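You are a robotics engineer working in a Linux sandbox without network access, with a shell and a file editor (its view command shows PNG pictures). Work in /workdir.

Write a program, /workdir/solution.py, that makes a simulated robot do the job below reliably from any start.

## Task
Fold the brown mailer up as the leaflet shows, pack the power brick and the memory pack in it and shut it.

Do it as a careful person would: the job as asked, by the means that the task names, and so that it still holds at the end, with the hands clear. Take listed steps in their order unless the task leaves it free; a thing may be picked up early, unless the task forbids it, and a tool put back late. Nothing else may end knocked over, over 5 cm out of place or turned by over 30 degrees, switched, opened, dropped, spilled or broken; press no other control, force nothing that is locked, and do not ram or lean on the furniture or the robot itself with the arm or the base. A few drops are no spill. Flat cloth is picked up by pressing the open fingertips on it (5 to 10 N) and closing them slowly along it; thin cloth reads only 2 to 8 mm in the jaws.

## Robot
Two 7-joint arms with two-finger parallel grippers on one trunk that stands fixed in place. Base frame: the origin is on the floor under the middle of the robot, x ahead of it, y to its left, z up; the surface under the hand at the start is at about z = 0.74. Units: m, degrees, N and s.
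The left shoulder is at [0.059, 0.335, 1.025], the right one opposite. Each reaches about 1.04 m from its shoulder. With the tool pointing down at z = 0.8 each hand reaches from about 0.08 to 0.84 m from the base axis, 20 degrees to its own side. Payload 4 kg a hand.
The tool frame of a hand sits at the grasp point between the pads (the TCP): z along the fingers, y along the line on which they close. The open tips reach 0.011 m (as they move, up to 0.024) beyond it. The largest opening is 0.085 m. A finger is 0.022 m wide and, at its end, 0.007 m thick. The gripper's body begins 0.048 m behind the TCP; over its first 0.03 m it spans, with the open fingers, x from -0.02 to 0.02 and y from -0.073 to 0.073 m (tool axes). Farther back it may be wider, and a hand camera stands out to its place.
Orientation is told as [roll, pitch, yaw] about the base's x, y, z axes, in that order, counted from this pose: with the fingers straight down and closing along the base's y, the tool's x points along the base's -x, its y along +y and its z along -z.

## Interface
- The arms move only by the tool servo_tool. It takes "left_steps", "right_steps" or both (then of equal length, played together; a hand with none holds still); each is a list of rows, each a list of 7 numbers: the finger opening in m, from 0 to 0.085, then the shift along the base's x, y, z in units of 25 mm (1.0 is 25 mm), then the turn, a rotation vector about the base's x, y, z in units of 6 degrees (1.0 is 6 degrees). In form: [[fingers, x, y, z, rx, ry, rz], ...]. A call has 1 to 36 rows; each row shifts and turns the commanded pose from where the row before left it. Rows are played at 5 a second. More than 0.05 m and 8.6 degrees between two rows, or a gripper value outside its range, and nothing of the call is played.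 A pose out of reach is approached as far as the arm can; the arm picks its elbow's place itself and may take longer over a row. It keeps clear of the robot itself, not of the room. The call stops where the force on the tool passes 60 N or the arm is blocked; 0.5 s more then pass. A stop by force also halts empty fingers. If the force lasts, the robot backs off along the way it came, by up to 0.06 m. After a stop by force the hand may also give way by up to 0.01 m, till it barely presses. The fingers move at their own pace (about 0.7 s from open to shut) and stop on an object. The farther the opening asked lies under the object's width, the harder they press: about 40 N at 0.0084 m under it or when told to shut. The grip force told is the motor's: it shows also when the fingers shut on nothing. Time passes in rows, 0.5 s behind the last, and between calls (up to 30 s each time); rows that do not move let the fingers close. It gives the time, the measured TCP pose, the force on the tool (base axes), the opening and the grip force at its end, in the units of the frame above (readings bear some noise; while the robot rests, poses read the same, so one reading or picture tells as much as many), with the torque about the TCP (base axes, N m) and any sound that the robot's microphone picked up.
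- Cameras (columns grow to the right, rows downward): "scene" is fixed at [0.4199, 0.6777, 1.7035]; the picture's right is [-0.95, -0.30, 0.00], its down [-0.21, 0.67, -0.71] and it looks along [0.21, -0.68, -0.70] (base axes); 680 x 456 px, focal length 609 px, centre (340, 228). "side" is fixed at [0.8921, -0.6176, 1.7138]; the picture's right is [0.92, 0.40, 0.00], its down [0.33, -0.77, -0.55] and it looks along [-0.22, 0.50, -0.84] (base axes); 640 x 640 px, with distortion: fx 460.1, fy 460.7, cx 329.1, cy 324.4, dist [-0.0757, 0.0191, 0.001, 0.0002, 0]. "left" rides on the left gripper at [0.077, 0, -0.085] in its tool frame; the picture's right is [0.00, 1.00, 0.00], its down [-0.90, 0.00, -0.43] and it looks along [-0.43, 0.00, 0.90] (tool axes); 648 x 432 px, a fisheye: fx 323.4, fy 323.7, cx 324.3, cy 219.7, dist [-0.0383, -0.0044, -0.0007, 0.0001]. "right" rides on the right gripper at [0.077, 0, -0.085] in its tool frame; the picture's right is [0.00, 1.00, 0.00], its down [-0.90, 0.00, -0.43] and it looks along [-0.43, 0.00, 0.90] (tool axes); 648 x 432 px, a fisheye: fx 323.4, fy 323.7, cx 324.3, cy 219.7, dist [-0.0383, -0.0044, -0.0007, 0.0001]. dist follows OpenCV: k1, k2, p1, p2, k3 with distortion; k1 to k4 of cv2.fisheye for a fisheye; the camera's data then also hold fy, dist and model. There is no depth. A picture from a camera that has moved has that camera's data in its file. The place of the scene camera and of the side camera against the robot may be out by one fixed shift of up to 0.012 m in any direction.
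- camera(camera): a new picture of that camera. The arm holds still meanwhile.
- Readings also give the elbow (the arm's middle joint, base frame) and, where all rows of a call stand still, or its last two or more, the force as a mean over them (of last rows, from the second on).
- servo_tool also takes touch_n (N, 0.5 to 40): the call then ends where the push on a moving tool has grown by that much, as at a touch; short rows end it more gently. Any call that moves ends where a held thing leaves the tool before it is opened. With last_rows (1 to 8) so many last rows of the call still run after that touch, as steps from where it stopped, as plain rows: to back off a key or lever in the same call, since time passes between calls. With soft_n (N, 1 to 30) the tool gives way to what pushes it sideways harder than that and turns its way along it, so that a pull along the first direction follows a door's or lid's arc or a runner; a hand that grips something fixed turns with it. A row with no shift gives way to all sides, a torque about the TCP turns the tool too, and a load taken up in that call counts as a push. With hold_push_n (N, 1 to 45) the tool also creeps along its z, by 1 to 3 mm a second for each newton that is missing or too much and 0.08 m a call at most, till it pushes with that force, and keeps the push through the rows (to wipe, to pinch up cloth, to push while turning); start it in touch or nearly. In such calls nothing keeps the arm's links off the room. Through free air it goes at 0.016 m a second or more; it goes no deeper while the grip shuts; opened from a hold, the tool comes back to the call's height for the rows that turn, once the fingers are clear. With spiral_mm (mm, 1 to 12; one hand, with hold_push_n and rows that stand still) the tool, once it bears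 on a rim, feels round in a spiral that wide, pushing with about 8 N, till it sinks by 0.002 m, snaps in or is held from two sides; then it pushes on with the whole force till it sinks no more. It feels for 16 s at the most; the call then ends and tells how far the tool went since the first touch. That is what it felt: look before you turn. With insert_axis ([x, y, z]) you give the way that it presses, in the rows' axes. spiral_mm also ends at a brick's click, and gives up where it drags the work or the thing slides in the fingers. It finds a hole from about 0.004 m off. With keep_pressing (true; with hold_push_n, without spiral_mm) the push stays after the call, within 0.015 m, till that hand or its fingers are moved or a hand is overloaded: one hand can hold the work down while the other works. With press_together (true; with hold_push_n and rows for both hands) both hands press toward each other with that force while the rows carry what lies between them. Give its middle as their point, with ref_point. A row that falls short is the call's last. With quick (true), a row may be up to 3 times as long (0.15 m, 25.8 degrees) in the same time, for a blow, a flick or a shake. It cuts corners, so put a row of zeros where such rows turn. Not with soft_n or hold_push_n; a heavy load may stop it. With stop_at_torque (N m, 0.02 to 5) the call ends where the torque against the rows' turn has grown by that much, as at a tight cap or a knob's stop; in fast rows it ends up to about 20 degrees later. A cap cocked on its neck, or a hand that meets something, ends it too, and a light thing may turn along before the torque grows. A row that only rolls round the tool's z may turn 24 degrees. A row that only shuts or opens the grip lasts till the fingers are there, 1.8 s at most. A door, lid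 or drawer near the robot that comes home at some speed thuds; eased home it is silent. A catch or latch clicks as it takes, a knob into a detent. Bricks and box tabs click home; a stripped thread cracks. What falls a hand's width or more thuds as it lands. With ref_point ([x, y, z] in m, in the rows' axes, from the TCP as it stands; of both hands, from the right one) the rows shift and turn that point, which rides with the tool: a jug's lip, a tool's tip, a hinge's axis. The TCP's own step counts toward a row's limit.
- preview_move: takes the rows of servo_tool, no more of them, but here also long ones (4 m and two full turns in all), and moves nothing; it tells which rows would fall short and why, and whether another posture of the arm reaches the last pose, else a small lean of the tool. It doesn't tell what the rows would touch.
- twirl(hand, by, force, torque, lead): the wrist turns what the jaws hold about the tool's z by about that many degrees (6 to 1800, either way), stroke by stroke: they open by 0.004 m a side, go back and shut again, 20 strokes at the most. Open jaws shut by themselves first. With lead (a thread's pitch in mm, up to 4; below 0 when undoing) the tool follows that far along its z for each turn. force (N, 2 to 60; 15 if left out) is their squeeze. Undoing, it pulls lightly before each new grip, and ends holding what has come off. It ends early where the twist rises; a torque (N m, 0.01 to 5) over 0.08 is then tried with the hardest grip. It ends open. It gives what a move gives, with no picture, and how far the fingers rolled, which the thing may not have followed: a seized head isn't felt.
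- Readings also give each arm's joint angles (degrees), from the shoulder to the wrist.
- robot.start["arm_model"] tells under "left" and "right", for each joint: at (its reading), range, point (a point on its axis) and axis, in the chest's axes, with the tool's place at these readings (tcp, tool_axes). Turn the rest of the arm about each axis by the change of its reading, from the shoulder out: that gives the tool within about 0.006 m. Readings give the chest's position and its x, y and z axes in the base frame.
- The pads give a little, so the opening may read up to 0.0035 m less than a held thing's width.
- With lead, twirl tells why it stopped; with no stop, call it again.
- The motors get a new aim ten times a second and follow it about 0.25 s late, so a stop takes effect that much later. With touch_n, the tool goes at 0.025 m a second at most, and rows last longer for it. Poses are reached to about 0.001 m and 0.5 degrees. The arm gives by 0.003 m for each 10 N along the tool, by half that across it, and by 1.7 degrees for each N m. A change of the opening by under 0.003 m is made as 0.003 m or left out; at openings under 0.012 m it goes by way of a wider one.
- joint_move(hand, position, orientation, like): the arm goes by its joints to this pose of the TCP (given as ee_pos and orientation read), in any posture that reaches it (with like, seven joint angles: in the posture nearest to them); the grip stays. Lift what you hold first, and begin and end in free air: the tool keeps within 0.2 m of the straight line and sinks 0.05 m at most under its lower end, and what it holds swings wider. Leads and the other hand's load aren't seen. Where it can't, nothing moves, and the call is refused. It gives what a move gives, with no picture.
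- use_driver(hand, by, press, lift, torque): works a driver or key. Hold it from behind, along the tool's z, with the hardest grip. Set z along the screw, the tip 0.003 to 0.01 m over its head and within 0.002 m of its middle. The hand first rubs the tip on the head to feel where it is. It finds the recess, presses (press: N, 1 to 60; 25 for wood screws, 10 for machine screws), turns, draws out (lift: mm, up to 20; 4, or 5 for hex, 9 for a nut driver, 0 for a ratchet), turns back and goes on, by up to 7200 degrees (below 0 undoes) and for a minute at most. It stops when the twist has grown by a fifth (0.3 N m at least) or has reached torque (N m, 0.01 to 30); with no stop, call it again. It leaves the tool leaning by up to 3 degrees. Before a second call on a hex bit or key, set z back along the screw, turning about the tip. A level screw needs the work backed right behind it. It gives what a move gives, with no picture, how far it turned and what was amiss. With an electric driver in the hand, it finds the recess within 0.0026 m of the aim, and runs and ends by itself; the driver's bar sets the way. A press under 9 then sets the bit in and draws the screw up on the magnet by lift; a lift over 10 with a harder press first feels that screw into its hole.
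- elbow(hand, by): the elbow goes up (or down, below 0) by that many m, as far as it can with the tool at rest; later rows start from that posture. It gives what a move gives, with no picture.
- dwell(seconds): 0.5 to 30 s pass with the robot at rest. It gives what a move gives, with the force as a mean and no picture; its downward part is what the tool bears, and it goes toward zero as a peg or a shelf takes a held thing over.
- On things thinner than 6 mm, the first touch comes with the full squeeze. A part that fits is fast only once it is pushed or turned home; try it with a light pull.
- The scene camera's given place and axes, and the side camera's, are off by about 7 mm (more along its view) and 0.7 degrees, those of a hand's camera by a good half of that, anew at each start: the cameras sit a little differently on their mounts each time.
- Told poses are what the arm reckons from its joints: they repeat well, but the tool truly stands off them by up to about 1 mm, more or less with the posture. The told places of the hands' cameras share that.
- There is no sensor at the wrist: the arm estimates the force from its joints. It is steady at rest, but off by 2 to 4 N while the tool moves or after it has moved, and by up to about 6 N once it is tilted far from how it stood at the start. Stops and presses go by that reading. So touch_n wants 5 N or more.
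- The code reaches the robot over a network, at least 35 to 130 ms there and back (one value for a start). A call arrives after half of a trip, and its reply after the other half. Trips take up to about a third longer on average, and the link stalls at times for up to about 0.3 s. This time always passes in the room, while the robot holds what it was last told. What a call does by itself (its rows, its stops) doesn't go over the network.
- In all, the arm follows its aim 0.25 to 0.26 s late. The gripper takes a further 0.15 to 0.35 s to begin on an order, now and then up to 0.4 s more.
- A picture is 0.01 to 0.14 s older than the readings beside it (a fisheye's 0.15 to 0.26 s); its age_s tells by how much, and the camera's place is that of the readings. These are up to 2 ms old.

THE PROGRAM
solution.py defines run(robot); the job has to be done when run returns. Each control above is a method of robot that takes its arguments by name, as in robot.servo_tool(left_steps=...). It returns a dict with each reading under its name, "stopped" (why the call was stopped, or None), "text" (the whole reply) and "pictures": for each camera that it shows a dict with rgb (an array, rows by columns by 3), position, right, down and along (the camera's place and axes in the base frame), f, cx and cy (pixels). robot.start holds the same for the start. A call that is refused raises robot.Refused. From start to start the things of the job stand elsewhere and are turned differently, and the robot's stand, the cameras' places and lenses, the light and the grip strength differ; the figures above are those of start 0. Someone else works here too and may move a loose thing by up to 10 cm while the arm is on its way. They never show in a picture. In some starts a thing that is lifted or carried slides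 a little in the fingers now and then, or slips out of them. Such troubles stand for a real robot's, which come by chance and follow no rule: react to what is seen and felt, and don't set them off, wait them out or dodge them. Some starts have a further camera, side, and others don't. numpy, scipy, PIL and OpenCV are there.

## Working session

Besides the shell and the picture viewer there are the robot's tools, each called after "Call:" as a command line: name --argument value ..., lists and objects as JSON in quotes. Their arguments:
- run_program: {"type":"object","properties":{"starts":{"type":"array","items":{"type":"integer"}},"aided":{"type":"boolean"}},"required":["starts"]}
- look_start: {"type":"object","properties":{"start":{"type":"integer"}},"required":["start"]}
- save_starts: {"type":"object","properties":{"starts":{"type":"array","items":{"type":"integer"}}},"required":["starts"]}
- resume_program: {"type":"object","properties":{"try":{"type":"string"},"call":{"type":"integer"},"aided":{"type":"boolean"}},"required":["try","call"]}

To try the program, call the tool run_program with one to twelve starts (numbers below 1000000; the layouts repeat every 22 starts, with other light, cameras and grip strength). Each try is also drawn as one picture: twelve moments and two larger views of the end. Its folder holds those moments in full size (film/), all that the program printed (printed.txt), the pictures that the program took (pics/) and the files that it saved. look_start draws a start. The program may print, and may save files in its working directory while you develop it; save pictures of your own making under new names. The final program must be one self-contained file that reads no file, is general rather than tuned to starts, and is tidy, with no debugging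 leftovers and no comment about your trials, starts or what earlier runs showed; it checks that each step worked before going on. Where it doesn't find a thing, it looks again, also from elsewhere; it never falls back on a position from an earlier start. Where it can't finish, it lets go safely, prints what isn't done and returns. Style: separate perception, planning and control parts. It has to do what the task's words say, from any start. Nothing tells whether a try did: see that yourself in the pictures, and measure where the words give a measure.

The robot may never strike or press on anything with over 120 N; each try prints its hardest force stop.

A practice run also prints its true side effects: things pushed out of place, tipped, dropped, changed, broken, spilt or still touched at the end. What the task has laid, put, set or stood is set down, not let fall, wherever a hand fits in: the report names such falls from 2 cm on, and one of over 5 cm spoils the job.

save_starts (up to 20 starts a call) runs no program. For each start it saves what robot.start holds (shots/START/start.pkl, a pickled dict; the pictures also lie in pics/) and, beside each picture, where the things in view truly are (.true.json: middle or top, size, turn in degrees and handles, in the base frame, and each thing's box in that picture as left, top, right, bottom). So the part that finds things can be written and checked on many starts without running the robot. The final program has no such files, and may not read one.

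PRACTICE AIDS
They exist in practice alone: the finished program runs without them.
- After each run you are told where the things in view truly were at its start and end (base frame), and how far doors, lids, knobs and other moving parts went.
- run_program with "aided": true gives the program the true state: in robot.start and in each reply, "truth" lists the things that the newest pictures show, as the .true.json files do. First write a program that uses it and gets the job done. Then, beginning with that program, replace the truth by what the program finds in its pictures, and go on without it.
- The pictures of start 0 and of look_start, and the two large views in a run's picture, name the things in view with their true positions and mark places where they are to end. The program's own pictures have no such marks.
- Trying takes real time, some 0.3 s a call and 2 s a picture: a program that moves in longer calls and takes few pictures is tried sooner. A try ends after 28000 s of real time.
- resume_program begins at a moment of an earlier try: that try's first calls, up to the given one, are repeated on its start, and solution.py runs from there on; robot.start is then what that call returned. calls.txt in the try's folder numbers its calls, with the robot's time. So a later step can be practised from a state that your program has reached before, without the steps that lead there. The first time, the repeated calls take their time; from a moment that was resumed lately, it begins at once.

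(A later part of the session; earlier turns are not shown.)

```bash
cd /workdir && sed -n 1,140p parts/5_job.py; cat parts/4_control.py
```

```text
# ======================================================================================
# The job
# ======================================================================================

TRIES = 3
PICKS = 16
WALLS = ("back", "front")


class Job:
    """The leaflet's steps in order; each is planned from a fresh look and checked afterward."""

    def __init__(self, robot):
        self.refused = robot.Refused
        self.arms, self.eyes = Arms(robot), Eyes()
        self.table, self.mailer, self.items, self.last_views = None, None, {}, []

    def stages(self):
        return [("finding the blank and the two things", self.survey),
                ("sliding the blank to the table's edge", self.slide_blank),
                ("raising the front wall", self.raise_front),
                ("raising the back wall", self.raise_back),
                ("folding the ears in", self.fold_ears),
                ("rolling the side walls over the ears", self.roll_side_walls),
                ("packing the two things", self.pack),
                ("folding the lid's wings", self.fold_wings),
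                ("shutting the lid", self.shut)]

    # ---- looking

    def watch_poses(self):
        middle = middle_of(self.mailer) if self.mailer else (540, 20)
        return {hand: watch_pose(hand, middle) for hand in HANDS}

    def rest(self):
        for hand, pose in self.watch_poses().items():
            self.arms.play(travel(hand, *way_out(hand, self.arms.aims[hand], self.mailer), pose,
                                  settle=2))

    def views(self, hands=HANDS):
        return [self.eyes.view(hand, self.arms.picture(hand)) for hand in hands]

    def views_from(self, hand, poses):
        """Pictures from each of the poses in turn."""
        for pose in poses:
            self.arms.play(travel(hand, pose, settle=2))
            yield from self.views([hand])

    def search(self, hand):
        views = list(self.views_from(hand, search_poses(hand)))
        self.rest()
        return views

    def survey(self):
        self.arms.play(Move({hand: [pose] for hand, pose in self.watch_poses().items()},
                            settle=2, travel=True))
        for hand in HANDS:
            self.arms.take_posture(hand, USUAL_POSTURE)
        views = self.views()
        for hand in HANDS:
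            views += self.views_from(hand, search_poses(hand))
        self.mailer = self.eyes.find_blank(views)
        if self.mailer is None:
            raise Trouble("the blank is not to be seen")
        for hand in HANDS:
            self.rest()
            views += self.views_from(hand, calibration_poses(hand, middle_of(self.mailer)))
        self.rest()
        self.mailer = self.eyes.calibrate(views, self.mailer)
        self.table = self.eyes.find_table(views, self.mailer)
        self.arms.wall = self.table.right
        self.last_views = views
        for item in ITEMS:
            self.find(item)

    def look(self, expected=None):
        """Find the mailer anew; `expected` holds the angles of panels that were worked on."""
        self.rest()
        self.last_views = self.views()
        seen = self.eyes.find_mailer(self.last_views, self.mailer, expected or {})
        if seen is None:
            views = self.last_views + [view for hand in HANDS for view in self.search(hand)]
            seen = self.eyes.find_mailer(views, self.mailer, expected or {})
        if seen is None:
            raise Trouble("the mailer is not to be seen")
        self.mailer = seen

    def find(self, item):
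        """Find an item in the last pictures, else in new ones from elsewhere."""
        views = list(self.last_views)
        seen = self.eyes.find_item(views, item, self.mailer)
        for hand in sorted(HANDS, key=lambda hand: item.frame is None or hand != hand_for(item)):
            if seen is None:
                views += self.search(hand)
                seen = self.eyes.find_item(views, item, self.mailer)
        if seen is None:
            raise Trouble(f"the {item.name} is not to be seen")
        self.items[item.name] = seen
        return seen

    # ---- acting

    def route_of(self, hand, steps):
        return route(steps, hand, self.arms.aims[hand], self.arms.heading(hand))

    def postures_for(self, steps):
        """For each hand, the posture to take first (or None) and the margin that it leaves."""
        return {hand: choose_posture(self.arms.models[hand], hand, self.arms.posture(hand),
                                     self.route_of(hand, steps), self.table) for hand in HANDS}

    def others(self, item):
        return [other for other in self.items.values() if other.name != item.name]

    def feasible(self, steps, item):
        """Whether the arm can follow the steps, and the hand touches nothing but the item."""
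        poses = self.route_of(hand_for(item), steps)
        return (room_for_hand(poses, self.mailer, self.others(item)) > 0
                and min(margin for _, margin in self.postures_for(steps).values()) > 15)

    def carry_out(self, plan, subject, look_again):
        """Play `plan(subject)`; at a Look the rest is planned anew from what is seen."""
        steps = plan(subject)
        try:
            for hand, (posture, _) in self.postures_for(steps).items():
                if posture is not None:
                    self.arms.take_posture(hand, posture)
            for index in range(len(steps)):
                if isinstance(steps[index], Look):
                    subject = look_again(steps[index], subject, self.views([steps[index].hand]))
                    steps = plan(subject)
                else:
                    self.arms.play(steps[index])
        except (Trouble, self.refused) as trouble:
            print(f"Trying again: {trouble}")
            self.arms.withdraw()

    def check_mailer(self, _, mailer, views):
        if not self.eyes.unmoved(views, mailer):


# ======================================================================================
# Control
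# ======================================================================================

HOLDING_FORCE = 25.0
MOST_ROWS = 36
NEAREST_WALL = -540.0


class Arms:
    """Plays steps on the robot and keeps track of where each hand is told to be."""

    def __init__(self, robot):
        self.robot, self.reading = robot, robot.start
        chest = np.array(robot.start["chest position"]), np.array(robot.start["chest axes"])
        self.models = {hand: Arm(robot.start["arm_model"][hand], *chest) for hand in HANDS}
        self.aims = {hand: self.measured(hand) for hand in HANDS}
        self.grips, self.trails, self.preloads = {}, {}, {}
        self.wall, self.clicks = NEAREST_WALL, 0

    def measured(self, hand):
        turn = Rotation.from_euler("xyz", self.reading[f"{hand}_orientation"], degrees=True)
        return Pose(1000 * np.array(self.reading[f"{hand}_ee_pos"]), turn.as_matrix() @ TOOL_DOWN,
                    1000 * self.reading[f"{hand}_gripper_width"])

    def force(self, hand):
        return np.array(self.reading[f"{hand}_contact_force"])

    def posture(self, hand):
        return np.array(self.reading[f"{hand}_joint angles"])

    def heading(self, hand):
        """The hand's heading, with the whole turns that its wrist has made."""
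        aim = self.aims[hand]
        wound = bearing(wrist_from_shoulder(hand, aim)) + SIDE[hand] * self.posture(hand)[6]
        return wrap(tilt_and_heading(aim.attitude)[2], wound)

    def anchor(self, hand):
        """Count further moves from where the hand really is."""
        self.aims[hand] = self.measured(hand).opened(self.aims[hand].opening)

    def picture(self, camera):
        return self.robot.camera(camera=camera)["pictures"][camera]

    def play(self, step):
        if isinstance(step, Move):
            self.move(step)
        elif isinstance(step, Press):
            self.press(*step)
        elif isinstance(step, Release):
            self.release(*step)
        elif isinstance(step, Gripped):
            self.grips[step.hand], self.trails[step.hand] = step, [self.aims[step.hand]]
            self.check_grips()
        elif isinstance(step, Squeeze):
            self.squeeze(*step)
        elif isinstance(step, Landed):
            if self.measured(step.hand).point[2] < self.aims[step.hand].point[2] + 3:
                raise Trouble(f"the {step.hand} hand did not land on the card")
        else:
            self.reading = self.robot.dwell(seconds=step.seconds)

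    def move(self, step, most_calls=24):
        """Play a Move, in as many calls as it takes."""
        rest = step
        for _ in range(most_calls):
            rows, _ = rows_of(rest, self.aims, {hand: self.heading(hand) for hand in HANDS})
            count = len(next(iter(rows.values())))
            done = self.servo_clear_of_wall({hand: (poses + poses[-1:] * step.settle)[:MOST_ROWS]
                                             for hand, poses in rows.items()})
            if done == count + step.settle:
                break
            rest = step._replace(travel=False, paths={hand: poses[min(done, count - 1):]
                                                      for hand, poses in rows.items()})
        else:
            raise Trouble("the move keeps being cut short")
        for hand in step.paths if step.travel else ():
            self.anchor(hand)

    def servo_clear_of_wall(self, rows):
        """Play rows until the right elbow comes near the wall, then draw that elbow in."""
        poses = rows.get("right", [])
        clear = rows_clear_of_wall(self.models["right"], self.posture("right"), poses, self.wall)
        if clear == len(poses):
            return self.servo(rows)
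        done = self.servo({hand: poses[:clear] for hand, poses in rows.items()}) if clear else 0
        before = self.reading["right_elbow"][1]
        self.reading = self.robot.elbow(hand="right", by=0.04)
        if self.reading["right_elbow"][1] < before + 0.003:
            raise Trouble("the right arm has no room beside the wall")
        return done

    def servo(self, rows):
        """Play one call; tell how many rows are done."""
        steps = {}
        for hand, poses in rows.items():
            steps[f"{hand}_steps"] = [
                [float(np.clip(pose.opening, 0, 85)) / 1000,
                 *((pose.point - last.point) / 25).tolist(),
                 *(rotation_between(last.attitude, pose.attitude) / 6).tolist()]
                for last, pose in zip([self.aims[hand]] + poses, poses)]
            if poses[-1].opening != self.aims[hand].opening:
                self.grips.pop(hand, None)
        self.reading = self.robot.servo_tool(**steps)
        self.aims.update({hand: poses[-1] for hand, poses in rows.items()})
        text, stopped = self.reading["text"], self.reading["stopped"]
        last_row = re.search(r"stopped in row (\d+)", text)
        done = int(last_row.group(1)) - 1 if last_row else len(poses) - bool(stopped)
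        self.clicks += str(self.reading.get("heard")).count("click")
        for hand in self.grips:
            self.trails[hand] += rows.get(hand, [])[:done]
        shortfalls = [1000 * float(metres) for metres in re.findall(r"short by ([\d.]+) m", text)]
        for hand in HANDS if stopped else rows if shortfalls else ():
            self.anchor(hand)
        self.check_grips()
        if max(shortfalls, default=0) > 6:
            raise Trouble("a pose is out of reach")
        if stopped and "held thing left" not in stopped:
            raise Trouble(stopped)
        for hand, preload in self.preloads.items() if stopped else ():
            self.move(move(hand, self.aims[hand].shifted(preload), stride=8, settle=1))
        return done

    def check_grips(self):
        for hand, least, most in list(self.grips.values()):
            if not least <= self.measured(hand).opening <= most:
                del self.grips[hand]
                raise Trouble(f"the {hand} hand does not hold what it should")

    def squeeze(self, hand, most, shakes=8):
        """Card that sticks on the pads slips on when the hand is shaken a little."""
        aim = self.aims[hand]
        for _ in range(shakes):
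            if self.measured(hand).opening > most:
                self.move(move(hand, *[aim.raised(4)] * 2, aim, settle=4))

    def press(self, hand, pose):
        idle, aim = self.force(hand), pose.raised(-8)
        self.move(move(hand, aim, stride=6, settle=2))
        for _ in range(2):
            push = self.force(hand) - idle
            aim = aim.shifted(np.r_[push[:2] / 2, (push[2] - HOLDING_FORCE) / 1.6])
            self.move(move(hand, aim, stride=5, settle=2))
            if abs(self.measured(hand).point[2] - pose.point[2]) > 8:
                raise Trouble(f"the {hand} hand did not land on the card")
        self.preloads[hand] = aim.point - self.measured(hand).point

    def release(self, hand, height):
        self.preloads.pop(hand, None)
        pose = self.measured(hand).opened(self.aims[hand].opening)
        self.move(move(hand, pose.raised(3), pose.raised(20), stride=10))
        self.move(move(hand, pose.raised(height), stride=30))

    def take_posture(self, hand, posture, halvings=2):
        """Swing the elbow with the hand at rest; a swing that is refused is made in two halves."""
        aim = self.aims[hand]
        angles = Rotation.from_matrix(aim.attitude @ TOOL_DOWN).as_euler("xyz", degrees=True)
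        try:
            self.reading = self.robot.joint_move(
                hand=hand, position=(aim.point / 1000).tolist(), orientation=angles.tolist(),
                like=np.asarray(posture, float).tolist())
            self.anchor(hand)
        except self.robot.Refused:
            if not halvings:
                raise
            for goal in ((self.posture(hand) + posture) / 2, posture):
                self.take_posture(hand, goal, halvings - 1)

    def withdraw(self):
        """Put back what is gripped and draw both hands back, one that holds down last."""
        for hand in list(self.grips):
            with suppress(Trouble):
                self.move(move(hand, *self.trails[hand][::-1], settle=1))
        holding, self.grips, self.preloads = list(self.preloads), {}, {}
        for hand in sorted(HANDS, key=holding.__contains__):
            pose = self.measured(hand)
            if pose.point[2] < TABLE_TOP + 290:
                gripping = pose.opening > self.aims[hand].opening + 1.5
                pose = pose.opened(pose.opening + 12 * gripping)
                with suppress(Trouble):
                    self.move(move(hand, pose, settle=3))
                    self.move(move(hand, pose.backed(90), stride=20))
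```

```bash
cd /workdir && grep -n "^def \|^class \|^[A-Z_]* =" parts/2_planning.py; sed -n '/^def plan_wing/,$p' parts/2_planning.py
```

```text
7:class Move(NamedTuple):
18:class Press(NamedTuple):
25:class Release(NamedTuple):
32:class Gripped(NamedTuple):
40:class Squeeze(NamedTuple):
47:class Landed(NamedTuple):
53:class Wait(NamedTuple):
57:class Look(NamedTuple):
64:def move(hand, *poses, **pace):
68:def travel(hand, *poses, settle=1, about=None):
73:def tilt_and_heading(attitude):
80:def attitude_from(tilt_x, tilt_y, heading):
84:def rows_of(step, poses, headings):
106:def route(steps, hand, pose, heading):
120:USUAL_POSTURE = [-18, 17, -24, 97, 7, 68, -8]
121:STAND_POST = np.array([-60.0, 0.0])
122:GOOD_MARGIN = 40.0
125:def room_to_wall(points, wall):
130:def posture_margins(arm, hand, postures, poses, table):
151:def rows_clear_of_wall(arm, posture, poses, wall):
162:def choose_posture(arm, hand, present, poses, table):
177:def camera_at(x, y, height, heading, lean, toward):
182:def middle_of(mailer):
187:def watch_pose(hand, middle, lean=22):
193:def way_out(hand, pose, mailer):
203:def search_poses(hand):
208:def calibration_poses(hand, middle):
220:BLANK_MIDDLE = np.array([0.0, 60.0, 0.0])
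222:NOOK_PAIRS = [((SIDE_NOOK, (side, 1)), (SIDE_NOOK, (-side, -1))) for side in (1, -1)] + [
226:def overhang_frame(table):
231:def overhangs(frame, table):
236:def sideways_frame(table):
241:def packing_frame(table):
246:def work_frame(table):
252:def nook_pose(hand, frame, nook, heading=0, play=0, z=0):
262:def slide_frame(start, goal, detour, shift_part, turn_part):
270:def nooks_usable(frame, nooks, table):
278:def plan_slide(start, goal, table):
286:def fewest_strokes(start, goal, detour, table, cells=12):
321:def plan_stroke(mailer, nooks, frames):
343:def hold_down(mailer, hand, x, y, attitude, z=None, above=130):
351:def against(frame, attitude, point, normal, depth=0):
358:def scheduled(table, angle):
364:HALF_RAISED = 35
367:def plan_front_wall(mailer):
390:def wall_grip(mailer, hand, radius=42, opening=0.0, lift=0.0, tilt=0.0, pivot=245):
405:def take_wall(mailer, hand):
411:def leave_wall(mailer, hand):
417:def plan_carry(mailer, goal):
426:SCOOP_LEAN = 55
427:SCOOP_HEIGHT = 1.5 + 22 * sin(SCOOP_LEAN)
430:def plan_back_wall(mailer):
454:EAR_ATTITUDES = {
460:EAR_SQUARE = 72
463:def plan_ears(mailer, hand, overfold=150):
489:def plan_outer_wall(mailer, hand):
516:def on_ears(mailer, hand, walls=(91, 91), inset=22, depth=11):
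526:def plan_brace(mailer, hand):
544:def plan_inner_wall(mailer, hand):
628:WING_ATTITUDES = [(0, 90, 35, 10), (45, 60, 35, -10), (90, 10, 35, -40), (130, -20, 38, -65),
632:def plan_wing(mailer, hand):
656:def hold_side_wall(mailer):
661:def plan_flap(mailer):
685:def plan_lid(mailer, opening=50, radius=37, tuck=122):
def plan_wing(mailer, hand):
    """One finger sweeps a wing of the standing lid inward, far enough for it to rest square."""
    frame, side, other = mailer.frame, SIDE[hand], OTHER[hand]
    wing = f"{hand} wing"
    overfold = 163 if mailer.angle(wing) < 70 else 167

    def sweeping(angle, gap=0):
        x = side * (92.2 + np.interp(angle, (90, 165), (42, 46)))
        point, normal = outer_face(wing, {**mailer.angles, wing: angle}, x, 181.5)
        heading, lean, toward = scheduled(WING_ATTITUDES, angle)
        attitude = frame.attitude(outward(hand, heading), lean, outward(hand, toward))
        return against(frame, attitude, point + gap * normal, normal, 14)

    start = max(0, min(60, mailer.angle(wing) - 20))
    behind = sweeping(start, 15)
    holding = frame.attitude(outward(other), 20, outward(other, -25))
    return [*hold_down(mailer, other, -55 * side, -63, holding, z=69.4, above=90), Look(hand),
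            travel(hand, behind.shifted(frame.vector([80 * side, 0, 50])),
                   behind.shifted(frame.vector([40 * side, 0, 0])), behind),
            move(hand, *map(sweeping, np.linspace(start, overfold, 17)), stride=12), Wait(4),
            move(hand, *map(sweeping, np.linspace(overfold, 72, 9)), stride=15),
            move(hand, sweeping(72).backed(100)), Release(other, 100)]


def hold_side_wall(mailer):
    attitude = mailer.frame.attitude(180, 24)
    return [*hold_down(mailer, "left", -109.6, -15, attitude, z=68.5, above=70), Look("right")]


def plan_flap(mailer):
    """A fingertip on the flap's free edge buckles it forward while the lid stays up."""
    frame, lid = mailer.frame, mailer.angle("lid")

    def on_edge(lean_of_lid, angle, z):
        angles = {**mailer.angles, "lid": lid + lean_of_lid, "flap": angle}
        point = on_panel("flap", angles, 15, 310.5, np.interp(angle, (12, 45), (1.4, -1.4)))
        attitude = frame.attitude(270, np.interp(angle, (0, 108), (12, 18)))
        return frame.tip(point + z * UP, attitude, edge=np.interp(angle, (0, 108), (0, -1)))

    start = mailer.angle("flap")
    buckling = [(5, 4, -4), (3, 12, -8), (2, 18, -11), (1, 26, -12), (0, 40, -7), (0, 55, -3),
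                (0, 70, -2), (0, 85, -2), (0, 97, -2), (0, 108, -2)]
    if start > 12:
        buckling = [(0, angle, -3) for angle in np.linspace(start, 108, 9)]
    over = on_edge(0, start, 22)
    return [*hold_side_wall(mailer),
            travel("right", over.shifted(frame.vector([115, -70, 8])), over, on_edge(0, start, 8)),
            move("right", on_edge(0, start, -3), stride=4, settle=1),
            move("right", *[on_edge(*place) for place in buckling], stride=4), Wait(3),
            move("right", *[on_edge(0, angle, 1) for angle in np.linspace(108, 52, 6)], stride=10),
            move("right", on_edge(0, 52, 1).backed(40)), Release("left", 100)]


def plan_lid(mailer, opening=50, radius=37, tuck=122):
    """The front finger keeps the flap tucked while the rear one brings the lid down."""
    frame = mailer.frame

    def across(lean):
        return np.array([0, cos(lean), sin(lean)])

    def front_finger_at(point, lean):
        return frame.tip(point + across(lean) * opening / 2, frame.attitude(0, lean, 270), opening)

    def on_flap(lid, flap, gap=0):
        lean = np.interp(lid, (10, 68), (8, 25))
        point, normal = outer_face("flap", {"back": 90, "lid": lid, "flap": flap}, 0, 249 + radius)
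        return front_finger_at(point + normal * (gap + max(0, 7 * across(lean) @ normal)), lean)

    def on_lid(y, z, lean):
        return front_finger_at([0, y, z] - opening * across(lean), lean)

    lid, flap = mailer.angle("lid") + mailer.angle("back") - 90, mailer.angle("flap") - 5
    above = on_flap(lid, flap, 25)
    _, edge_y, edge_z = on_panel("flap", mailer.angles, 0, 310.5)
    if edge_y > -66 and edge_z < 60:
        tucking = [travel("right", on_lid(-34, 190, 12), on_lid(-34, 115, 12))]
    else:
        tucking = [
            travel("right", above.shifted(frame.vector([115, -50, 25])),
                   above.shifted(frame.vector([0, -25, 15])), above, on_flap(lid, flap, 6)),
            move("right", *[on_flap(lid, angle) for angle in np.linspace(flap, 105, 5)],
                 *[on_flap(angle, tuck) for angle in np.linspace(min(lid + 6, 55), 65, 9)],
                 on_flap(69, tuck - 6), stride=6, settle=1),
            move("right", on_lid(-18, 96, 22), on_lid(-30, 93, 16), stride=6)]
    return [*hold_side_wall(mailer), *tucking,
            move("right", on_lid(-34, 82, 12), on_lid(-36, 66, 8), stride=6), Wait(4),
            move("right", on_lid(-36, 90, 8), on_lid(-36, 190, 8), stride=20), Release("left", 100)]
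```

```bash
cd /workdir && cat parts/0_geometry.py; cat dev/exp.sh dev/build.py
```

```text
"""Fold the brown mailer, pack the power brick and the memory pack in it and shut it.

Lengths are in millimetres and angles in degrees.  The mailer's own frame has its origin under
the middle of the bottom panel, X along the long side and Y toward the lid.

Parts: geometry (what hands and mailer look like), perception (where things are), planning
(which paths to take), control (playing them on the robot) and the job that ties them together.
"""
import re
from contextlib import suppress
from functools import partial
from typing import NamedTuple

import cv2
import numpy as np
from scipy import ndimage
from scipy.spatial import cKDTree
from scipy.spatial.transform import Rotation


# ======================================================================================
# Geometry
# ======================================================================================

TABLE_TOP = 740.0
CARD = 2.8
HANDS = ("left", "right")
SIDE = {"left": -1, "right": 1}
OTHER = {"left": "right", "right": "left"}
UP = np.array([0.0, 0.0, 1.0])
TOOL_DOWN = np.diag([-1.0, 1.0, -1.0])


class Trouble(Exception):
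    """A step did not go as planned."""


def sin(degrees):
    return np.sin(np.radians(degrees))


def cos(degrees):
    return np.cos(np.radians(degrees))


def wrap(degrees, about=0.0):
    return (degrees - about + 180.0) % 360.0 - 180.0 + about


def bearing(vector):
    return np.degrees(np.arctan2(vector[1], vector[0]))


def rotation(vector):
    """The rotation matrix of a rotation vector given in degrees."""
    return cv2.Rodrigues(np.radians(np.asarray(vector, float)))[0]


def rotation_between(start, end):
    return Rotation.from_matrix(end @ start.T).as_rotvec(degrees=True)


def fingertip_reach(opening):
    """How far the fingertips stand beyond the tool centre point at this opening."""
    return np.sqrt(57.5 ** 2 - (opening / 2 - 5.7) ** 2) - 33.0


class Pose(NamedTuple):
    """A hand: tool centre point, attitude and jaw opening, in the base frame."""

    point: np.ndarray
    attitude: np.ndarray
    opening: float = 0.0

    def shifted(self, vector):
        return self._replace(point=self.point + vector)

    def raised(self, height):
        return self.shifted(height * UP)

    def backed(self, distance):
        return self.shifted(-distance * self.attitude[:, 2])

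    def opened(self, opening):
        return self._replace(opening=opening)


class Frame:
    """A place on the table top."""

    def __init__(self, x, y, yaw):
        self.x, self.y, self.yaw = float(x), float(y), float(yaw)
        self.origin = np.array([self.x, self.y, TABLE_TOP])
        self.axes = rotation(UP * self.yaw)

    def point(self, local):
        return self.origin + self.vector(local)

    def vector(self, local):
        return np.asarray(local, float) @ self.axes.T

    def local(self, point):
        return (np.asarray(point, float) - self.origin) @ self.axes

    def toward(self, goal, part):
        return Frame(self.x + (goal.x - self.x) * part, self.y + (goal.y - self.y) * part,
                     self.yaw + wrap(goal.yaw - self.yaw) * part)

    def near(self, other, distance, turn):
        return (np.hypot(self.x - other.x, self.y - other.y) <= distance
                and abs(wrap(self.yaw - other.yaw)) <= turn)

    def attitude(self, heading, lean=0.0, toward=None):
        """Fingers down, the camera on the side of `heading`, the wrist leaning `toward`."""
        toward = heading if toward is None else toward
        tilt = rotation([-sin(toward) * lean, cos(toward) * lean, 0])
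        return self.axes @ tilt @ rotation(UP * (heading + 180)) @ TOOL_DOWN

    def tip(self, local, attitude, opening=0.0, edge=0.0):
        """The pose that puts the fingertips' middle, or a point `edge` beside it, on `local`."""
        offset = attitude @ [edge, 0, fingertip_reach(opening)]
        return Pose(self.point(local) - offset, attitude, opening)


BASE = Frame(0, 0, 0)


def outward(hand, angle=0.0):
    """A direction in the mailer's frame, given for the right hand and mirrored for the left."""
    return 90 + SIDE[hand] * (angle - 90)


class Panel(NamedTuple):
    parent: str
    hinge: tuple
    axis: tuple
    outline: np.ndarray


def blank_panels():
    """The panels of the flat blank, each hinged on its parent; folding up counts positive."""
    def symmetric(half):
        return half + [(-x, y) for x, y in half[::-1]]

    corner = [(62 + 25 * cos(a), 285.5 + 25 * sin(a)) for a in (0, 22.5, 45, 67.5, 90)]
    ear = [(100, 64.5), (154, 64.5), (158.2, 70), (158.2, 112.5), (133.7, 126), (100, 128.5)]
    wing = [(92.2, 131.5), (112, 138), (122, 144.5), (132, 154), (141.7, 168), (151, 182),
            (151, 220), (92.2, 241.5)]
    front = [(0, -119.4), (7, -122.3), (10, -129.4), (100, -129.4), (100, -61.4)]
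    panels = {
        "bottom": (None, (0, 0), (1, 0), symmetric([(103.3, -61.4), (103.3, 61.4)])),
        "front": ("bottom", (0, -61.4), (-1, 0), symmetric(front)[:-1]),
        "back": ("bottom", (0, 61.4), (1, 0), symmetric([(100, 61.4), (100, 129.5)])),
        "lid": ("back", (0, 129.5), (1, 0), symmetric([(92.2, 129.5), (92.2, 249)])),
        "flap": ("lid", (0, 249), (1, 0), symmetric([(87, 249)] + corner)),
    }
    for hand, side in SIDE.items():
        for name, parent, hinge, outline in (
            ("front ear", "front", 100, [(x, -y) for x, y in ear]),
            ("back ear", "back", 100, ear),
            ("wing", "lid", 92.2, wing),
            ("outer", "bottom", 103.3, [(103.3, -63), (171.3, -63), (171.3, 63), (103.3, 63)]),
            ("top", f"{hand} outer", 171.3,
             [(171.3, -59.6), (178.3, -59.6), (178.3, 59.6), (171.3, 59.6)]),
            ("inner", f"{hand} top", 178.3,
             [(178.3, -59.6), (245.3, -56.6), (245.3, 56.6), (178.3, 59.6)]),
        ):
            panels[f"{hand} {name}"] = (parent, (side * hinge, 0), (0, -side),
                                        [(side * x, y) for x, y in outline])
    return {name: Panel(parent, hinge, axis, np.array(outline, float))
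            for name, (parent, hinge, axis, outline) in panels.items()}


PANELS = blank_panels()


def placement(panel, angles):
    """Rotation and shift that take a panel's middle plane from the flat blank to its place."""
    parent, hinge, axis, _ = PANELS[panel]
    if parent is None:
        return np.eye(3), UP * CARD / 2
    turn, shift = placement(parent, angles)
    fold, pivot = rotation(np.r_[axis, 0] * angles.get(panel, 0.0)), np.r_[hinge, 0]
    return turn @ fold, turn @ (pivot - fold @ pivot) + shift


def on_panel(panel, angles, x, y, z=0.0):
    turn, shift = placement(panel, angles)
    return turn @ [x, y, z] + shift


def outer_face(panel, angles, x, y):
    """A point on the side of a panel that lay on the table, and that side's normal."""
    turn, shift = placement(panel, angles)
    return turn @ [x, y, -CARD / 2] + shift, -turn[:, 2]


class Mailer(NamedTuple):
    """Where the mailer lies and how far each panel is folded."""

    frame: Frame
    angles: dict

    def angle(self, panel):
        return self.angles.get(panel, 0.0)

    def folded(self, angles):
        return Mailer(self.frame, {**self.angles, **angles})

    def at(self, frame):
        return Mailer(frame, self.angles)

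    def outlines(self):
        """Each panel's outline in the base frame."""
        outlines = {}
        for name, panel in PANELS.items():
            turn, shift = placement(name, self.angles)
            outlines[name] = self.frame.point(panel.outline @ turn[:, :2].T + shift)
        return outlines


class Item(NamedTuple):
    """A thing to be packed, where it was last seen, and how far off its middle it is held."""

    name: str
    colour: str
    length: float
    width: float
    height: float
    frame: Frame = None
    slid: float = 0.0

    def at(self, frame):
        return self._replace(frame=frame)

    def corners(self, z=0.0):
        return self.frame.point([(x * self.length / 2, y * self.width / 2, z)
                                 for x, y in ((1, 1), (-1, 1), (-1, -1), (1, -1))])


BRICK = Item("power brick", "black", 96, 42, 24)
MEMORY = Item("memory pack", "teal", 90, 52, 18)
ITEMS = (MEMORY, BRICK)


class Table(NamedTuple):
    """The free part of the table top: from its front edge to the leaflet, and end to end."""

    front: float
    back: float
    right: float
    left: float


CAMERA_PLACE = np.array([77.0, 0.0, -85.0])
SHOULDER = {hand: np.array([59.0, -335.0 * SIDE[hand], 1025.0]) for hand in HANDS}
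WRIST_BEHIND = 286.0


def hand_spheres(pose):
    """Centres and radii of spheres that stand for a hand, its camera and its wrist."""
    half, tip = pose.opening / 2, fingertip_reach(pose.opening)
    spheres = [(0, 0, -70, 26), (0, 0, -115, 40), (0, 0, -180, 42), (0, 0, -250, 42),
               (81, 0, -96, 20)]
    for side in (1, -1):
        spheres += [(x, side * (half + 3.5), tip - z, 4) for x in (-7, 7) for z in (4, 14, 24)]
        spheres += [(0, side * (half + 15), tip - 48, 15), (0, side * 50, -65, 20)]
    spheres = np.array(spheres)
    return np.c_[pose.point + spheres[:, :3] @ pose.attitude.T, spheres[:, 3]]


def wrist_from_shoulder(hand, pose):
    return pose.backed(WRIST_BEHIND).point - SHOULDER[hand]


class Arm:
    """Kinematics of one arm, for many postures at once."""

    def __init__(self, model, chest, chest_axes):
        self.zero = np.array(model["at"], float)
        self.limits = np.array(model["range"], float)
        self.points = 1000 * (np.array(model["point"]) @ chest_axes + chest)
        self.axes = np.array(model["axis"]) @ chest_axes
        self.axes /= np.linalg.norm(self.axes, axis=1, keepdims=True)
        self.cross = np.cross(np.eye(3), self.axes[:, None])
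        self.tool = 1000 * (np.array(model["tcp"]) @ chest_axes + chest)
        self.attitude = (np.array(model["tool_axes"]) @ chest_axes).T

    def forward(self, postures):
        """Tool points, tool attitudes, joint points and joint axes."""
        change = (postures - self.zero)[:, :, None, None]
        turns = np.eye(3) + sin(change) * self.cross + (1 - cos(change)) * (self.cross @ self.cross)
        turn, shift = np.tile(np.eye(3), (len(postures), 1, 1)), np.zeros((len(postures), 3))
        points, axes = [], []
        for joint, (point, axis) in enumerate(zip(self.points, self.axes)):
            points.append(turn @ point + shift)
            axes.append(turn @ axis)
            turn = turn @ turns[:, joint]
            shift = points[-1] - turn @ point
        return (turn @ self.tool + shift, turn @ self.attitude,
                np.stack(points, 1), np.stack(axes, 1))

    def linearised(self, postures, pose):
        """Jacobians, what is missing to `pose` (a radian counts 300 mm), and joint points."""
        tool, attitude, points, axes = self.forward(postures)
        twist = Rotation.from_matrix(pose.attitude @ attitude.transpose(0, 2, 1)).as_rotvec()
        jacobian = np.concatenate([np.cross(axes, tool[:, None] - points), 300 * axes], 2)
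        return jacobian.transpose(0, 2, 1), np.c_[pose.point - tool, 300 * twist], points

    def follow(self, postures, pose, rounds=3):
        """The least joint motion to `pose`, as the servo takes it; also the miss and the joints."""
        for _ in range(rounds):
            jacobian, missing, _ = self.linearised(postures, pose)
            square = jacobian @ jacobian.transpose(0, 2, 1) + 100 * np.eye(6)
            step = jacobian.transpose(0, 2, 1) @ np.linalg.solve(square, missing[..., None])
            step = np.degrees(step[..., 0])
            step /= np.maximum(1, np.abs(step).max(1, keepdims=True) / 20)
            postures = np.clip(postures + step, *self.limits.T)
        _, missing, points = self.linearised(postures, pose)
        return postures, np.linalg.norm(missing, axis=1), points

    def swivels(self, posture, pose, steps=9):
        """The postures that reach `pose` with the elbow swung to either side, in order."""
        middle = self.follow(np.array([posture], float), pose, 40)[0]
        chains, ends, ways = [middle], np.repeat(middle, 2, 0), None
        for _ in range(steps):
            idle = np.linalg.svd(self.linearised(ends, pose)[0])[2][:, -1]
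            ways = idle[:1] * [[1], [-1]] if ways is None else ways
            ways = idle * np.sign(np.sum(idle * ways, 1, keepdims=True))
            ends = self.follow(ends + 18 * ways, pose, 4)[0]
            chains = [ends[:1]] + chains + [ends[1:]]
        return np.vstack(chains)
#!/bin/bash
# exp.sh : dev build with the run function from stdin
cd /workdir; python dev/build.py dev ${1:-2} 0 9
cat >> solution.py <<'F'

def setup(robot, run, n):
    """A job in the state of find number n of that run."""
    spy = Spy(robot); job = logged(Job(spy)); job.eyes = TruthEyes(); job.eyes.spy = spy; job.eyes.layout = layout_of_run()
    f = [f for f in map(json.loads, open(f'/workdir/runs/{run}/finds.jsonl')) if f['n'] <= n][-1]
    job.mailer = Mailer(Frame(*f['frame']), f['angles']); job.eyes.mounts = {h: np.array(v) for h, v in f['mounts'].items()}
    import sys; sys.path.insert(0, '/workdir/dev'); import cam, glob
    for h in HANDS: job.eyes.view(h, cam.load([p for p in sorted(glob.glob(f'/workdir/runs/{run}/pics/*_{h}.png')) if '/000_' not in p][0]))
    job.table = job.eyes.find_table(None, None); job.arms.wall = job.table.right
    return spy, job
def setup2(robot, run):
    """A job that has the survey of an unaided run and starts from the true mailer."""
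    spy = Spy(robot); job = logged(Job(spy)); job.eyes = TruthEyes(); job.eyes.spy = spy; job.eyes.layout = layout_of_run()
    import sys; sys.path.insert(0, '/workdir/dev'); import cam, glob
    files = [p for p in sorted(glob.glob(f'/workdir/runs/{run}/pics/*.png')) if '/000_' not in p][:10]
    views = [job.eyes.view(p[:-4].split('_')[-1], cam.load(p)) for p in files]
    blank = Eyes.calibrate(job.eyes, views, job.eyes.find_blank(views[:4]))
    job.table = Eyes.find_table(job.eyes, views, blank); job.arms.wall = job.table.right
    return spy, job
def true_mailer(spy):
    for c in ('scene', 'left', 'right'): spy.camera(camera=c)
    return spy.mailer()
def snap(spy, *cams):
    for c in cams: spy.camera(camera=c)
    log('   SNAP', fmt(spy.mailer()))
F
cat >> solution.py
import sys,glob
# build.py final | dev [truth 0/1] [first] [last]
src=''.join(open(f).read() for f in sorted(glob.glob('/workdir/parts/*.py')))
a=sys.argv[1:]
if a[0]!='final':
    t,f,l=(list(map(int,a[1:]))+[1,0,9][len(a)-1:])
    src+=f'\nTRUTH,FIRST,LAST={t},{f},{l}\n'+open('/workdir/dev/tail.py').read()
open('/workdir/solution.py' if a[0] in('final','dev') else f'/workdir/dev/{a[0]}.py','w').write(src)
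```

```bash
cd /workdir && cat dev/replay.py; cat dev/tail.py | head -150; cat runs/094_start145/calls.txt | tail -58 | tr '\n' ';'; ls runs/094_start145/film
```

```text
"""Replay the perception of an unaided run."""
import sys,glob,importlib.util,numpy as np
sys.dont_write_bytecode=True
sys.path.insert(0,'/workdir/dev'); import cam
sp=importlib.util.spec_from_file_location('S','/workdir/solution.py'); S=importlib.util.module_from_spec(sp); sp.loader.exec_module(S)
def files_of(run): return [p for p in sorted(glob.glob(f'/workdir/runs/{run}/pics/*.png')) if '/000_' not in p]
def eyes_of(run):
    e=S.Eyes(); V=[e.view(p[:-4].split('_')[-1],cam.load(p)) for p in files_of(run)[:10]]
    b=e.calibrate(V,e.find_blank(V[:4])); return e,b
def views(e,run,*names): return [e.view(n.split('_')[-1],cam.load(f'/workdir/runs/{run}/pics/{n}.png')) for n in names]
def short(n): return ''.join(w[0] for w in n.split()).upper() if ' ' in n else n
def fmt(m): return 'None' if m is None else f"({m.frame.x:.1f},{m.frame.y:.1f},{m.frame.yaw:.1f}) " + ' '.join(f'{short(k)}={v:.0f}' for k, v in m.angles.items() if abs(v) > 1.5)
class Stop(BaseException): pass
def chain(run,verbose=True,clicks=2,upto=6):
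    """The job's looks, replayed on the run's pictures; yields (files, views, prior, expected, seen)."""
    import pickle,re
    k=int(re.search(r'start(\d+)',run)[1]); F=files_of(run); out=[]
    class R: Refused=KeyError; start=pickle.load(open(f'/workdir/shots/{k%22}/start.pkl','rb'))
    job=S.Job(R); used=[]
    def picture(h):
        if not F: raise Stop('no more pictures')
        if not F[0].endswith(h+'.png'): raise Stop('out of step at '+F[0])
        used.append(F[0].split('/')[-1][:-4]); return cam.load(F.pop(0))
    job.arms.picture=picture; job.arms.play=lambda s:None; job.arms.take_posture=lambda *a:None; job.arms.withdraw=lambda:None
    job.postures_for=lambda steps:{h:(None,99) for h in S.HANDS}; job.feasible=lambda *a:True
    co=job.carry_out
    def carry_out(plan,*a):
        name=getattr(plan,'func',plan).__name__
        if name=='plan_inner_wall': job.arms.clicks+=clicks
        if verbose: print('==',name,getattr(plan,'keywords',{}).get('hand',''))
        co(plan,*a)
    job.carry_out=carry_out
    fm=job.eyes.find_mailer
    def find_mailer(V,m,exp):
        r=fm(V,m,exp); out.append((used[-2:],V,m,exp,r))
        if verbose: print('  ',used[-1],fmt(r))
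        return r
    job.eyes.find_mailer=find_mailer
    try:
        for _,stage in job.stages()[:upto]: stage()
    except (Stop,S.Trouble) as t: print(run,'ended:',t)
    return job,out


# ---------------------------------------------------------------- development tail
import os, json, pickle, time, builtins, traceback, inspect
_log = open('log.txt', 'w') if '/runs/' in os.getcwd() else None
def log(*a): builtins.print(*a, file=_log, flush=True)
def print(*a):
    builtins.print(*a)
    if _log: log('>>>', *a)
TRUE_NAMES = {'front wall': 'front', 'back wall': 'back', 'lid': 'lid', 'tuck flap': 'flap'}
for _h in HANDS:
    TRUE_NAMES.update({f'{_h} front ear': f'{_h} front ear', f'{_h} back ear': f'{_h} back ear', f'{_h} lid wing': f'{_h} wing',
                       f'{_h} outer wall': f'{_h} outer', f'{_h} wall top': f'{_h} top', f'{_h} inner wall': f'{_h} inner'})
def short(n): return ''.join(w[0] for w in n.split()).upper() if ' ' in n else n
def fmt(m): return f"({m.frame.x:.1f},{m.frame.y:.1f},{m.frame.yaw:.1f}) " + ' '.join(f'{short(k)}={v:.0f}' for k, v in m.angles.items() if abs(v) > 1.5)
class Spy:
    """Logs every call and keeps the truth."""
    def __init__(s, robot):
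        s.robot, s.Refused, s.n, s.truth, s.last = robot, robot.Refused, 0, {}, robot.start
        start = robot.start
        if 'left_ee_pos' not in start: start = dict(robot.dwell(seconds=0.5))
        if 'arm_model' not in start:
            k = int(os.getcwd().split('start')[-1].split('_')[0].split('/')[0]) if _log else 0
            start = dict(start, arm_model=pickle.load(open(f'/workdir/shots/{k % 22}/start.pkl', 'rb'))['arm_model'])
        s.start = s.last = start; s.note(start); s.looks = []
    def note(s, r):
        for t in r.get('truth') or []: s.truth[t['name'].replace('brown mailer ', '')] = dict(t, n=s.n)
    def mailer(s):
        m = s.truth['brown mailer']; A = [(0, 0)]; B = [m['centre'][:2]]
        for n, p in {'right outer wall': (103.3, 0), 'front wall': (0, -61.4), 'back wall': (0, 61.4), 'left outer wall': (-103.3, 0)}.items():
            t = s.truth.get(n)
            if t and t['n'] == m['n']: A.append(p); B.append(t['pivot'][:2])
        A = np.array(A, float); B = np.array(B) * 1000; yaw = m['yaw']
        if len(A) >= 4:
            a = A - A.mean(0); b = B - B.mean(0)
            yaw += np.clip(wrap(np.degrees(np.arctan2(np.sum(a[:, 0] * b[:, 1] - a[:, 1] * b[:, 0]), np.sum(a * b))) - yaw), -0.5, 0.5)
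        c = B.mean(0) - rotation(UP * yaw)[:2, :2] @ A.mean(0)
        return Mailer(Frame(*c, yaw), {v: s.truth[k]['now'] for k, v in TRUE_NAMES.items() if k in s.truth})
    def __getattr__(s, name):
        f = getattr(s.robot, name)
        def call(**kw):
            try: r = f(**kw)
            except s.Refused as e: log('   REFUSED', name, e); raise
            s.n += 1; s.note(r)
            if name == 'camera':
                if _log and s.truth:
                    with open('looks.jsonl', 'a') as o: o.write(json.dumps({'n': s.n, 'camera': kw['camera'], 'truth': s.truth, 'hands': {k: v for k, v in s.last.items() if k.split('_', 1)[-1] in ('ee_pos', 'orientation', 'gripper_width', 'joint angles')}}) + '\n')
                return r
            if _log:
                with open('calls.jsonl', 'a') as o: o.write(json.dumps({'n': s.n, 'name': name, 'kw': kw, 'r': {k: v for k, v in r.items() if k.split('_', 1)[-1] in ('ee_pos', 'orientation', 'gripper_width', 'joint angles', 'elbow', 'contact_force', 'stopped', 't')}, 'keys': [k for k in r if k not in s.start]}, default=lambda x: np.asarray(x).tolist()) + '\n')
            s.last = r; o = f"[{s.n}] {r['t']:.0f}s {name[:5]}"
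            M = s.mailer() if 'brown mailer' in s.truth else None
            F = M.frame if M else BASE
            for h in HANDS:
                if h + '_steps' in kw or kw.get('hand') == h:
                    R = Rotation.from_euler('xyz', r[h + '_orientation'], degrees=True).as_matrix() @ TOOL_DOWN
                    p = F.local(np.array(r[h + '_ee_pos']) * 1000 + R[:, 2] * fingertip_reach(r[h + '_gripper_width'] * 1000))
                    o += f" {h[0].upper()}{len(kw.get(h + '_steps', ''))}({p[0]:.0f},{p[1]:.0f},{p[2]:.0f}) f{np.round(np.array(r[h + '_contact_force']) @ F.axes).astype(int).tolist()} g{r[h + '_gripper_width'] * 1000:.0f} e{r[h + '_elbow'][1] * 1000:.0f}".replace(', ', ',')
            if M:
                t = fmt(M) + (f" tilt{s.truth['brown mailer']['tilt']}" if s.truth['brown mailer'].get('tilt') else '')
                new = [w for w in t.split() if w not in getattr(s, 'words_', None) or []] if 'words_' in s.__dict__ else t.split()
                s.words_ = t.split(); o += ' | ' + ' '.join(new)
            if _log: log(o)
            known = ('hardest press', 'stops so far', 'mean force', 'still pressing', 'ee_pos', 'orientation', 'contact_force', 'torque', 'gripper_', 'joint angles', 'elbow', 'chest', 't:')
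            for l in r['text'].split('\n'):
                if not any(k in l.split(':')[0] + ':' for k in known) and 'allow a turn' not in l and l not in ('taken', ''): log('   !', l[:200])
            return r
        return call
TABLES = json.load(open('/workdir/dev/tables.json')) if os.path.exists('/workdir/dev/tables.json') else {}
def err(a, b, k=1): return f'[{a.x - b.x:+.1f} {a.y - b.y:+.1f} {wrap(k * (a.yaw - b.yaw)) / k:+.1f}]'
class TruthEyes(Eyes):
    """TRUTH 1: the truth steers, 2: only compared."""
    spy = None; layout = 0
    def calibrate(s, views, blank):
        m = Eyes.calibrate(s, views, blank); t = s.spy.mailer(); log('  calibrated', err(m.frame, t.frame), json.dumps({h: np.round(v, 3).tolist() for h, v in s.mounts.items()})); return t if TRUTH == 1 else m
    def find_table(s, views, blank):
        t = Eyes.find_table(s, views, blank) if views else Table(*TABLES[str(s.layout)]); log('  table', np.round(t, 1).tolist()); return t
    def find_mailer(s, views, mailer, expected):
        t = s.spy.mailer()
        if _log:
            with open('finds.jsonl', 'a') as o: o.write(json.dumps({'n': s.spy.n, 'views': len(views), 'frame': [mailer.frame.x, mailer.frame.y, mailer.frame.yaw], 'angles': mailer.angles, 'expected': expected, 'mounts': {h: v.tolist() for h, v in s.mounts.items()}}) + '\n')
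        if TRUTH == 1: log('  look', fmt(t)); return t
        m = Eyes.find_mailer(s, views, mailer, expected)
        if m is None: log('  look', fmt(t), 'NONE'); return m
        log('  look', fmt(t), f'q{outline_shown(views, m):.2f}', 'ERR', err(m.frame, t.frame), ' '.join(f'{short(k)}{m.angle(k) - v:+.0f}' for k, v in t.angles.items() if abs(m.angle(k) - v) > 2.5)); return m
    def unmoved(s, views, mailer):
        if _log:
            with open('finds.jsonl', 'a') as o: o.write(json.dumps({'n': s.spy.n, 'views': 1, 'frame': [mailer.frame.x, mailer.frame.y, mailer.frame.yaw], 'angles': mailer.angles, 'expected': {}, 'mounts': {h: v.tolist() for h, v in s.mounts.items()}}) + '\n')
        ok = Eyes.unmoved(s, views, mailer); log('  unmoved', ok, err(mailer.frame, s.spy.mailer().frame)); return ok
    def slide_in_hand(s, view, item, pose):
        d = Eyes.slide_in_hand(s, view, item, pose); t = s.spy.truth[item.name]
        true = (np.array(t['centre']) * 1000 - pose.backed(-fingertip_reach(item.width)).point)
        log('  slid', round(d, 1), 'true', round(true @ unit(pose.attitude[:, 0] * (1, 1, 0)), 1), 'z', round(true[2], 1), t.get('tilt') or ''); return d
    def find_item(s, views, item, mailer):
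        seen = Eyes.find_item(s, views, item, mailer) if views else None
        t = s.spy.truth.get(item.name)
        if t is None: log('  item', item.name, 'no truth', seen and (seen.frame.x, seen.frame.y)); return seen
        true = item.at(Frame(t['centre'][0] * 1000, t['centre'][1] * 1000, wrap(2 * t['yaw'], 2 * item.frame.yaw if item.frame else 0) / 2))
        log('  item', item.name, t['centre'], t['yaw'], t.get('tilt') or '', 'ERR', seen and err(seen.frame, true.frame, 2), np.round(getattr(s, 'score', 0), 2), 'narrow' if seen and seen.width < 30 else '')
        return true if TRUTH == 1 else seen
def layout_of_run():
    return int(re.search(r'start(\d+)', os.getcwd()).group(1)) % 22
def logged(job):
    for name in ('carry_out',):
        f = getattr(job, name)
        def g(plan, *a, f=f):
            log('==', getattr(getattr(plan, 'func', plan), '__name__', ''), {k: (round(v.x), round(v.y), round(v.yaw)) if isinstance(v, Frame) else v for k, v in getattr(plan, 'keywords', {}).items() if k not in ('mailer', 'nooks', 'frames')},
                {h: (None if q is None else np.round(q).astype(int).tolist(), round(m)) for h, (q, m) in job.postures_for(plan(a[0])).items()})
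            return f(plan, *a)
        setattr(job, name, g)
    return job
def run(robot, layout=None):
    spy = Spy(robot); job = logged(Job(spy)); t0 = time.time()
    if TRUTH:
        job.eyes = TruthEyes(); job.eyes.spy = spy; job.eyes.layout = layout_of_run() if layout is None else layout
    stages = job.stages()
    try:
        if FIRST:
            job.table = job.eyes.find_table(None, None); job.arms.wall = job.table.right; job.mailer = spy.mailer(); job.items = {i.name: job.eyes.find_item(None, i, None) for i in ITEMS if i.name in spy.truth}; job.look()
        for name, stage in stages[FIRST:LAST]:
            log('#####', name, f'real {time.time() - t0:.0f}s'); stage()
        log('##### END', f'real {time.time() - t0:.0f}s', fmt(job.mailer))
    except Exception:
        log(traceback.format_exc()); log('##### FAILED', f'real {time.time() - t0:.0f}s')
    return job
380 964.0 s servo_tool;381 965.4 s servo_tool;382 966.6 s servo_tool;383 966.7 s camera;384 975.4 s servo_tool;385 977.6 s servo_tool;386 979.0 s servo_tool;387 986.5 s servo_tool;388 990.1 s dwell;389 992.9 s servo_tool;390 993.7 s servo_tool;391 995.1 s servo_tool;392 996.4 s servo_tool;393 1001.6 s servo_tool;394 1009.4 s servo_tool;395 1011.0 s servo_tool;396 1011.1 s camera;397 1011.3 s camera;398 1018.1 s servo_tool;399 1019.9 s servo_tool;400 1021.4 s servo_tool;401 1022.6 s servo_tool;402 1022.7 s camera;403 1028.0 s servo_tool;404 1035.9 s servo_tool;405 1037.3 s servo_tool;406 1038.9 s servo_tool;407 1040.5 s servo_tool;408 1045.1 s dwell;409 1046.8 s servo_tool;410 1048.0 s servo_tool;411 1049.0 s servo_tool;412 1050.2 s servo_tool;413 1051.4 s servo_tool;414 1056.7 s servo_tool;415 1062.3 s servo_tool;416 1062.4 s camera;417 1062.6 s camera;418 1067.6 s joint_move;419 1072.2 s servo_tool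;420 1074.0 s servo_tool;421 1075.4 s servo_tool;422 1076.7 s servo_tool;423 1076.8 s camera;424 1082.1 s servo_tool;425 1088.0 s servo_tool;426 1089.8 s servo_tool;427 1091.0 s servo_tool;428 1092.0 s servo_tool;429 1093.6 s servo_tool;430 1098.2 s dwell;431 1100.3 s servo_tool;432 1101.7 s servo_tool;433 1102.9 s servo_tool;434 1107.9 s servo_tool;435 1113.7 s servo_tool;436 1113.9 s camera;437 1114.0 s camera;00_0s.png
01_49s.png
02_83s.png
03_124s.png
04_171s.png
05_255s.png
06_331s.png
07_470s.png
08_588s.png
09_815s.png
10_962s.png
11_1114s.png
```

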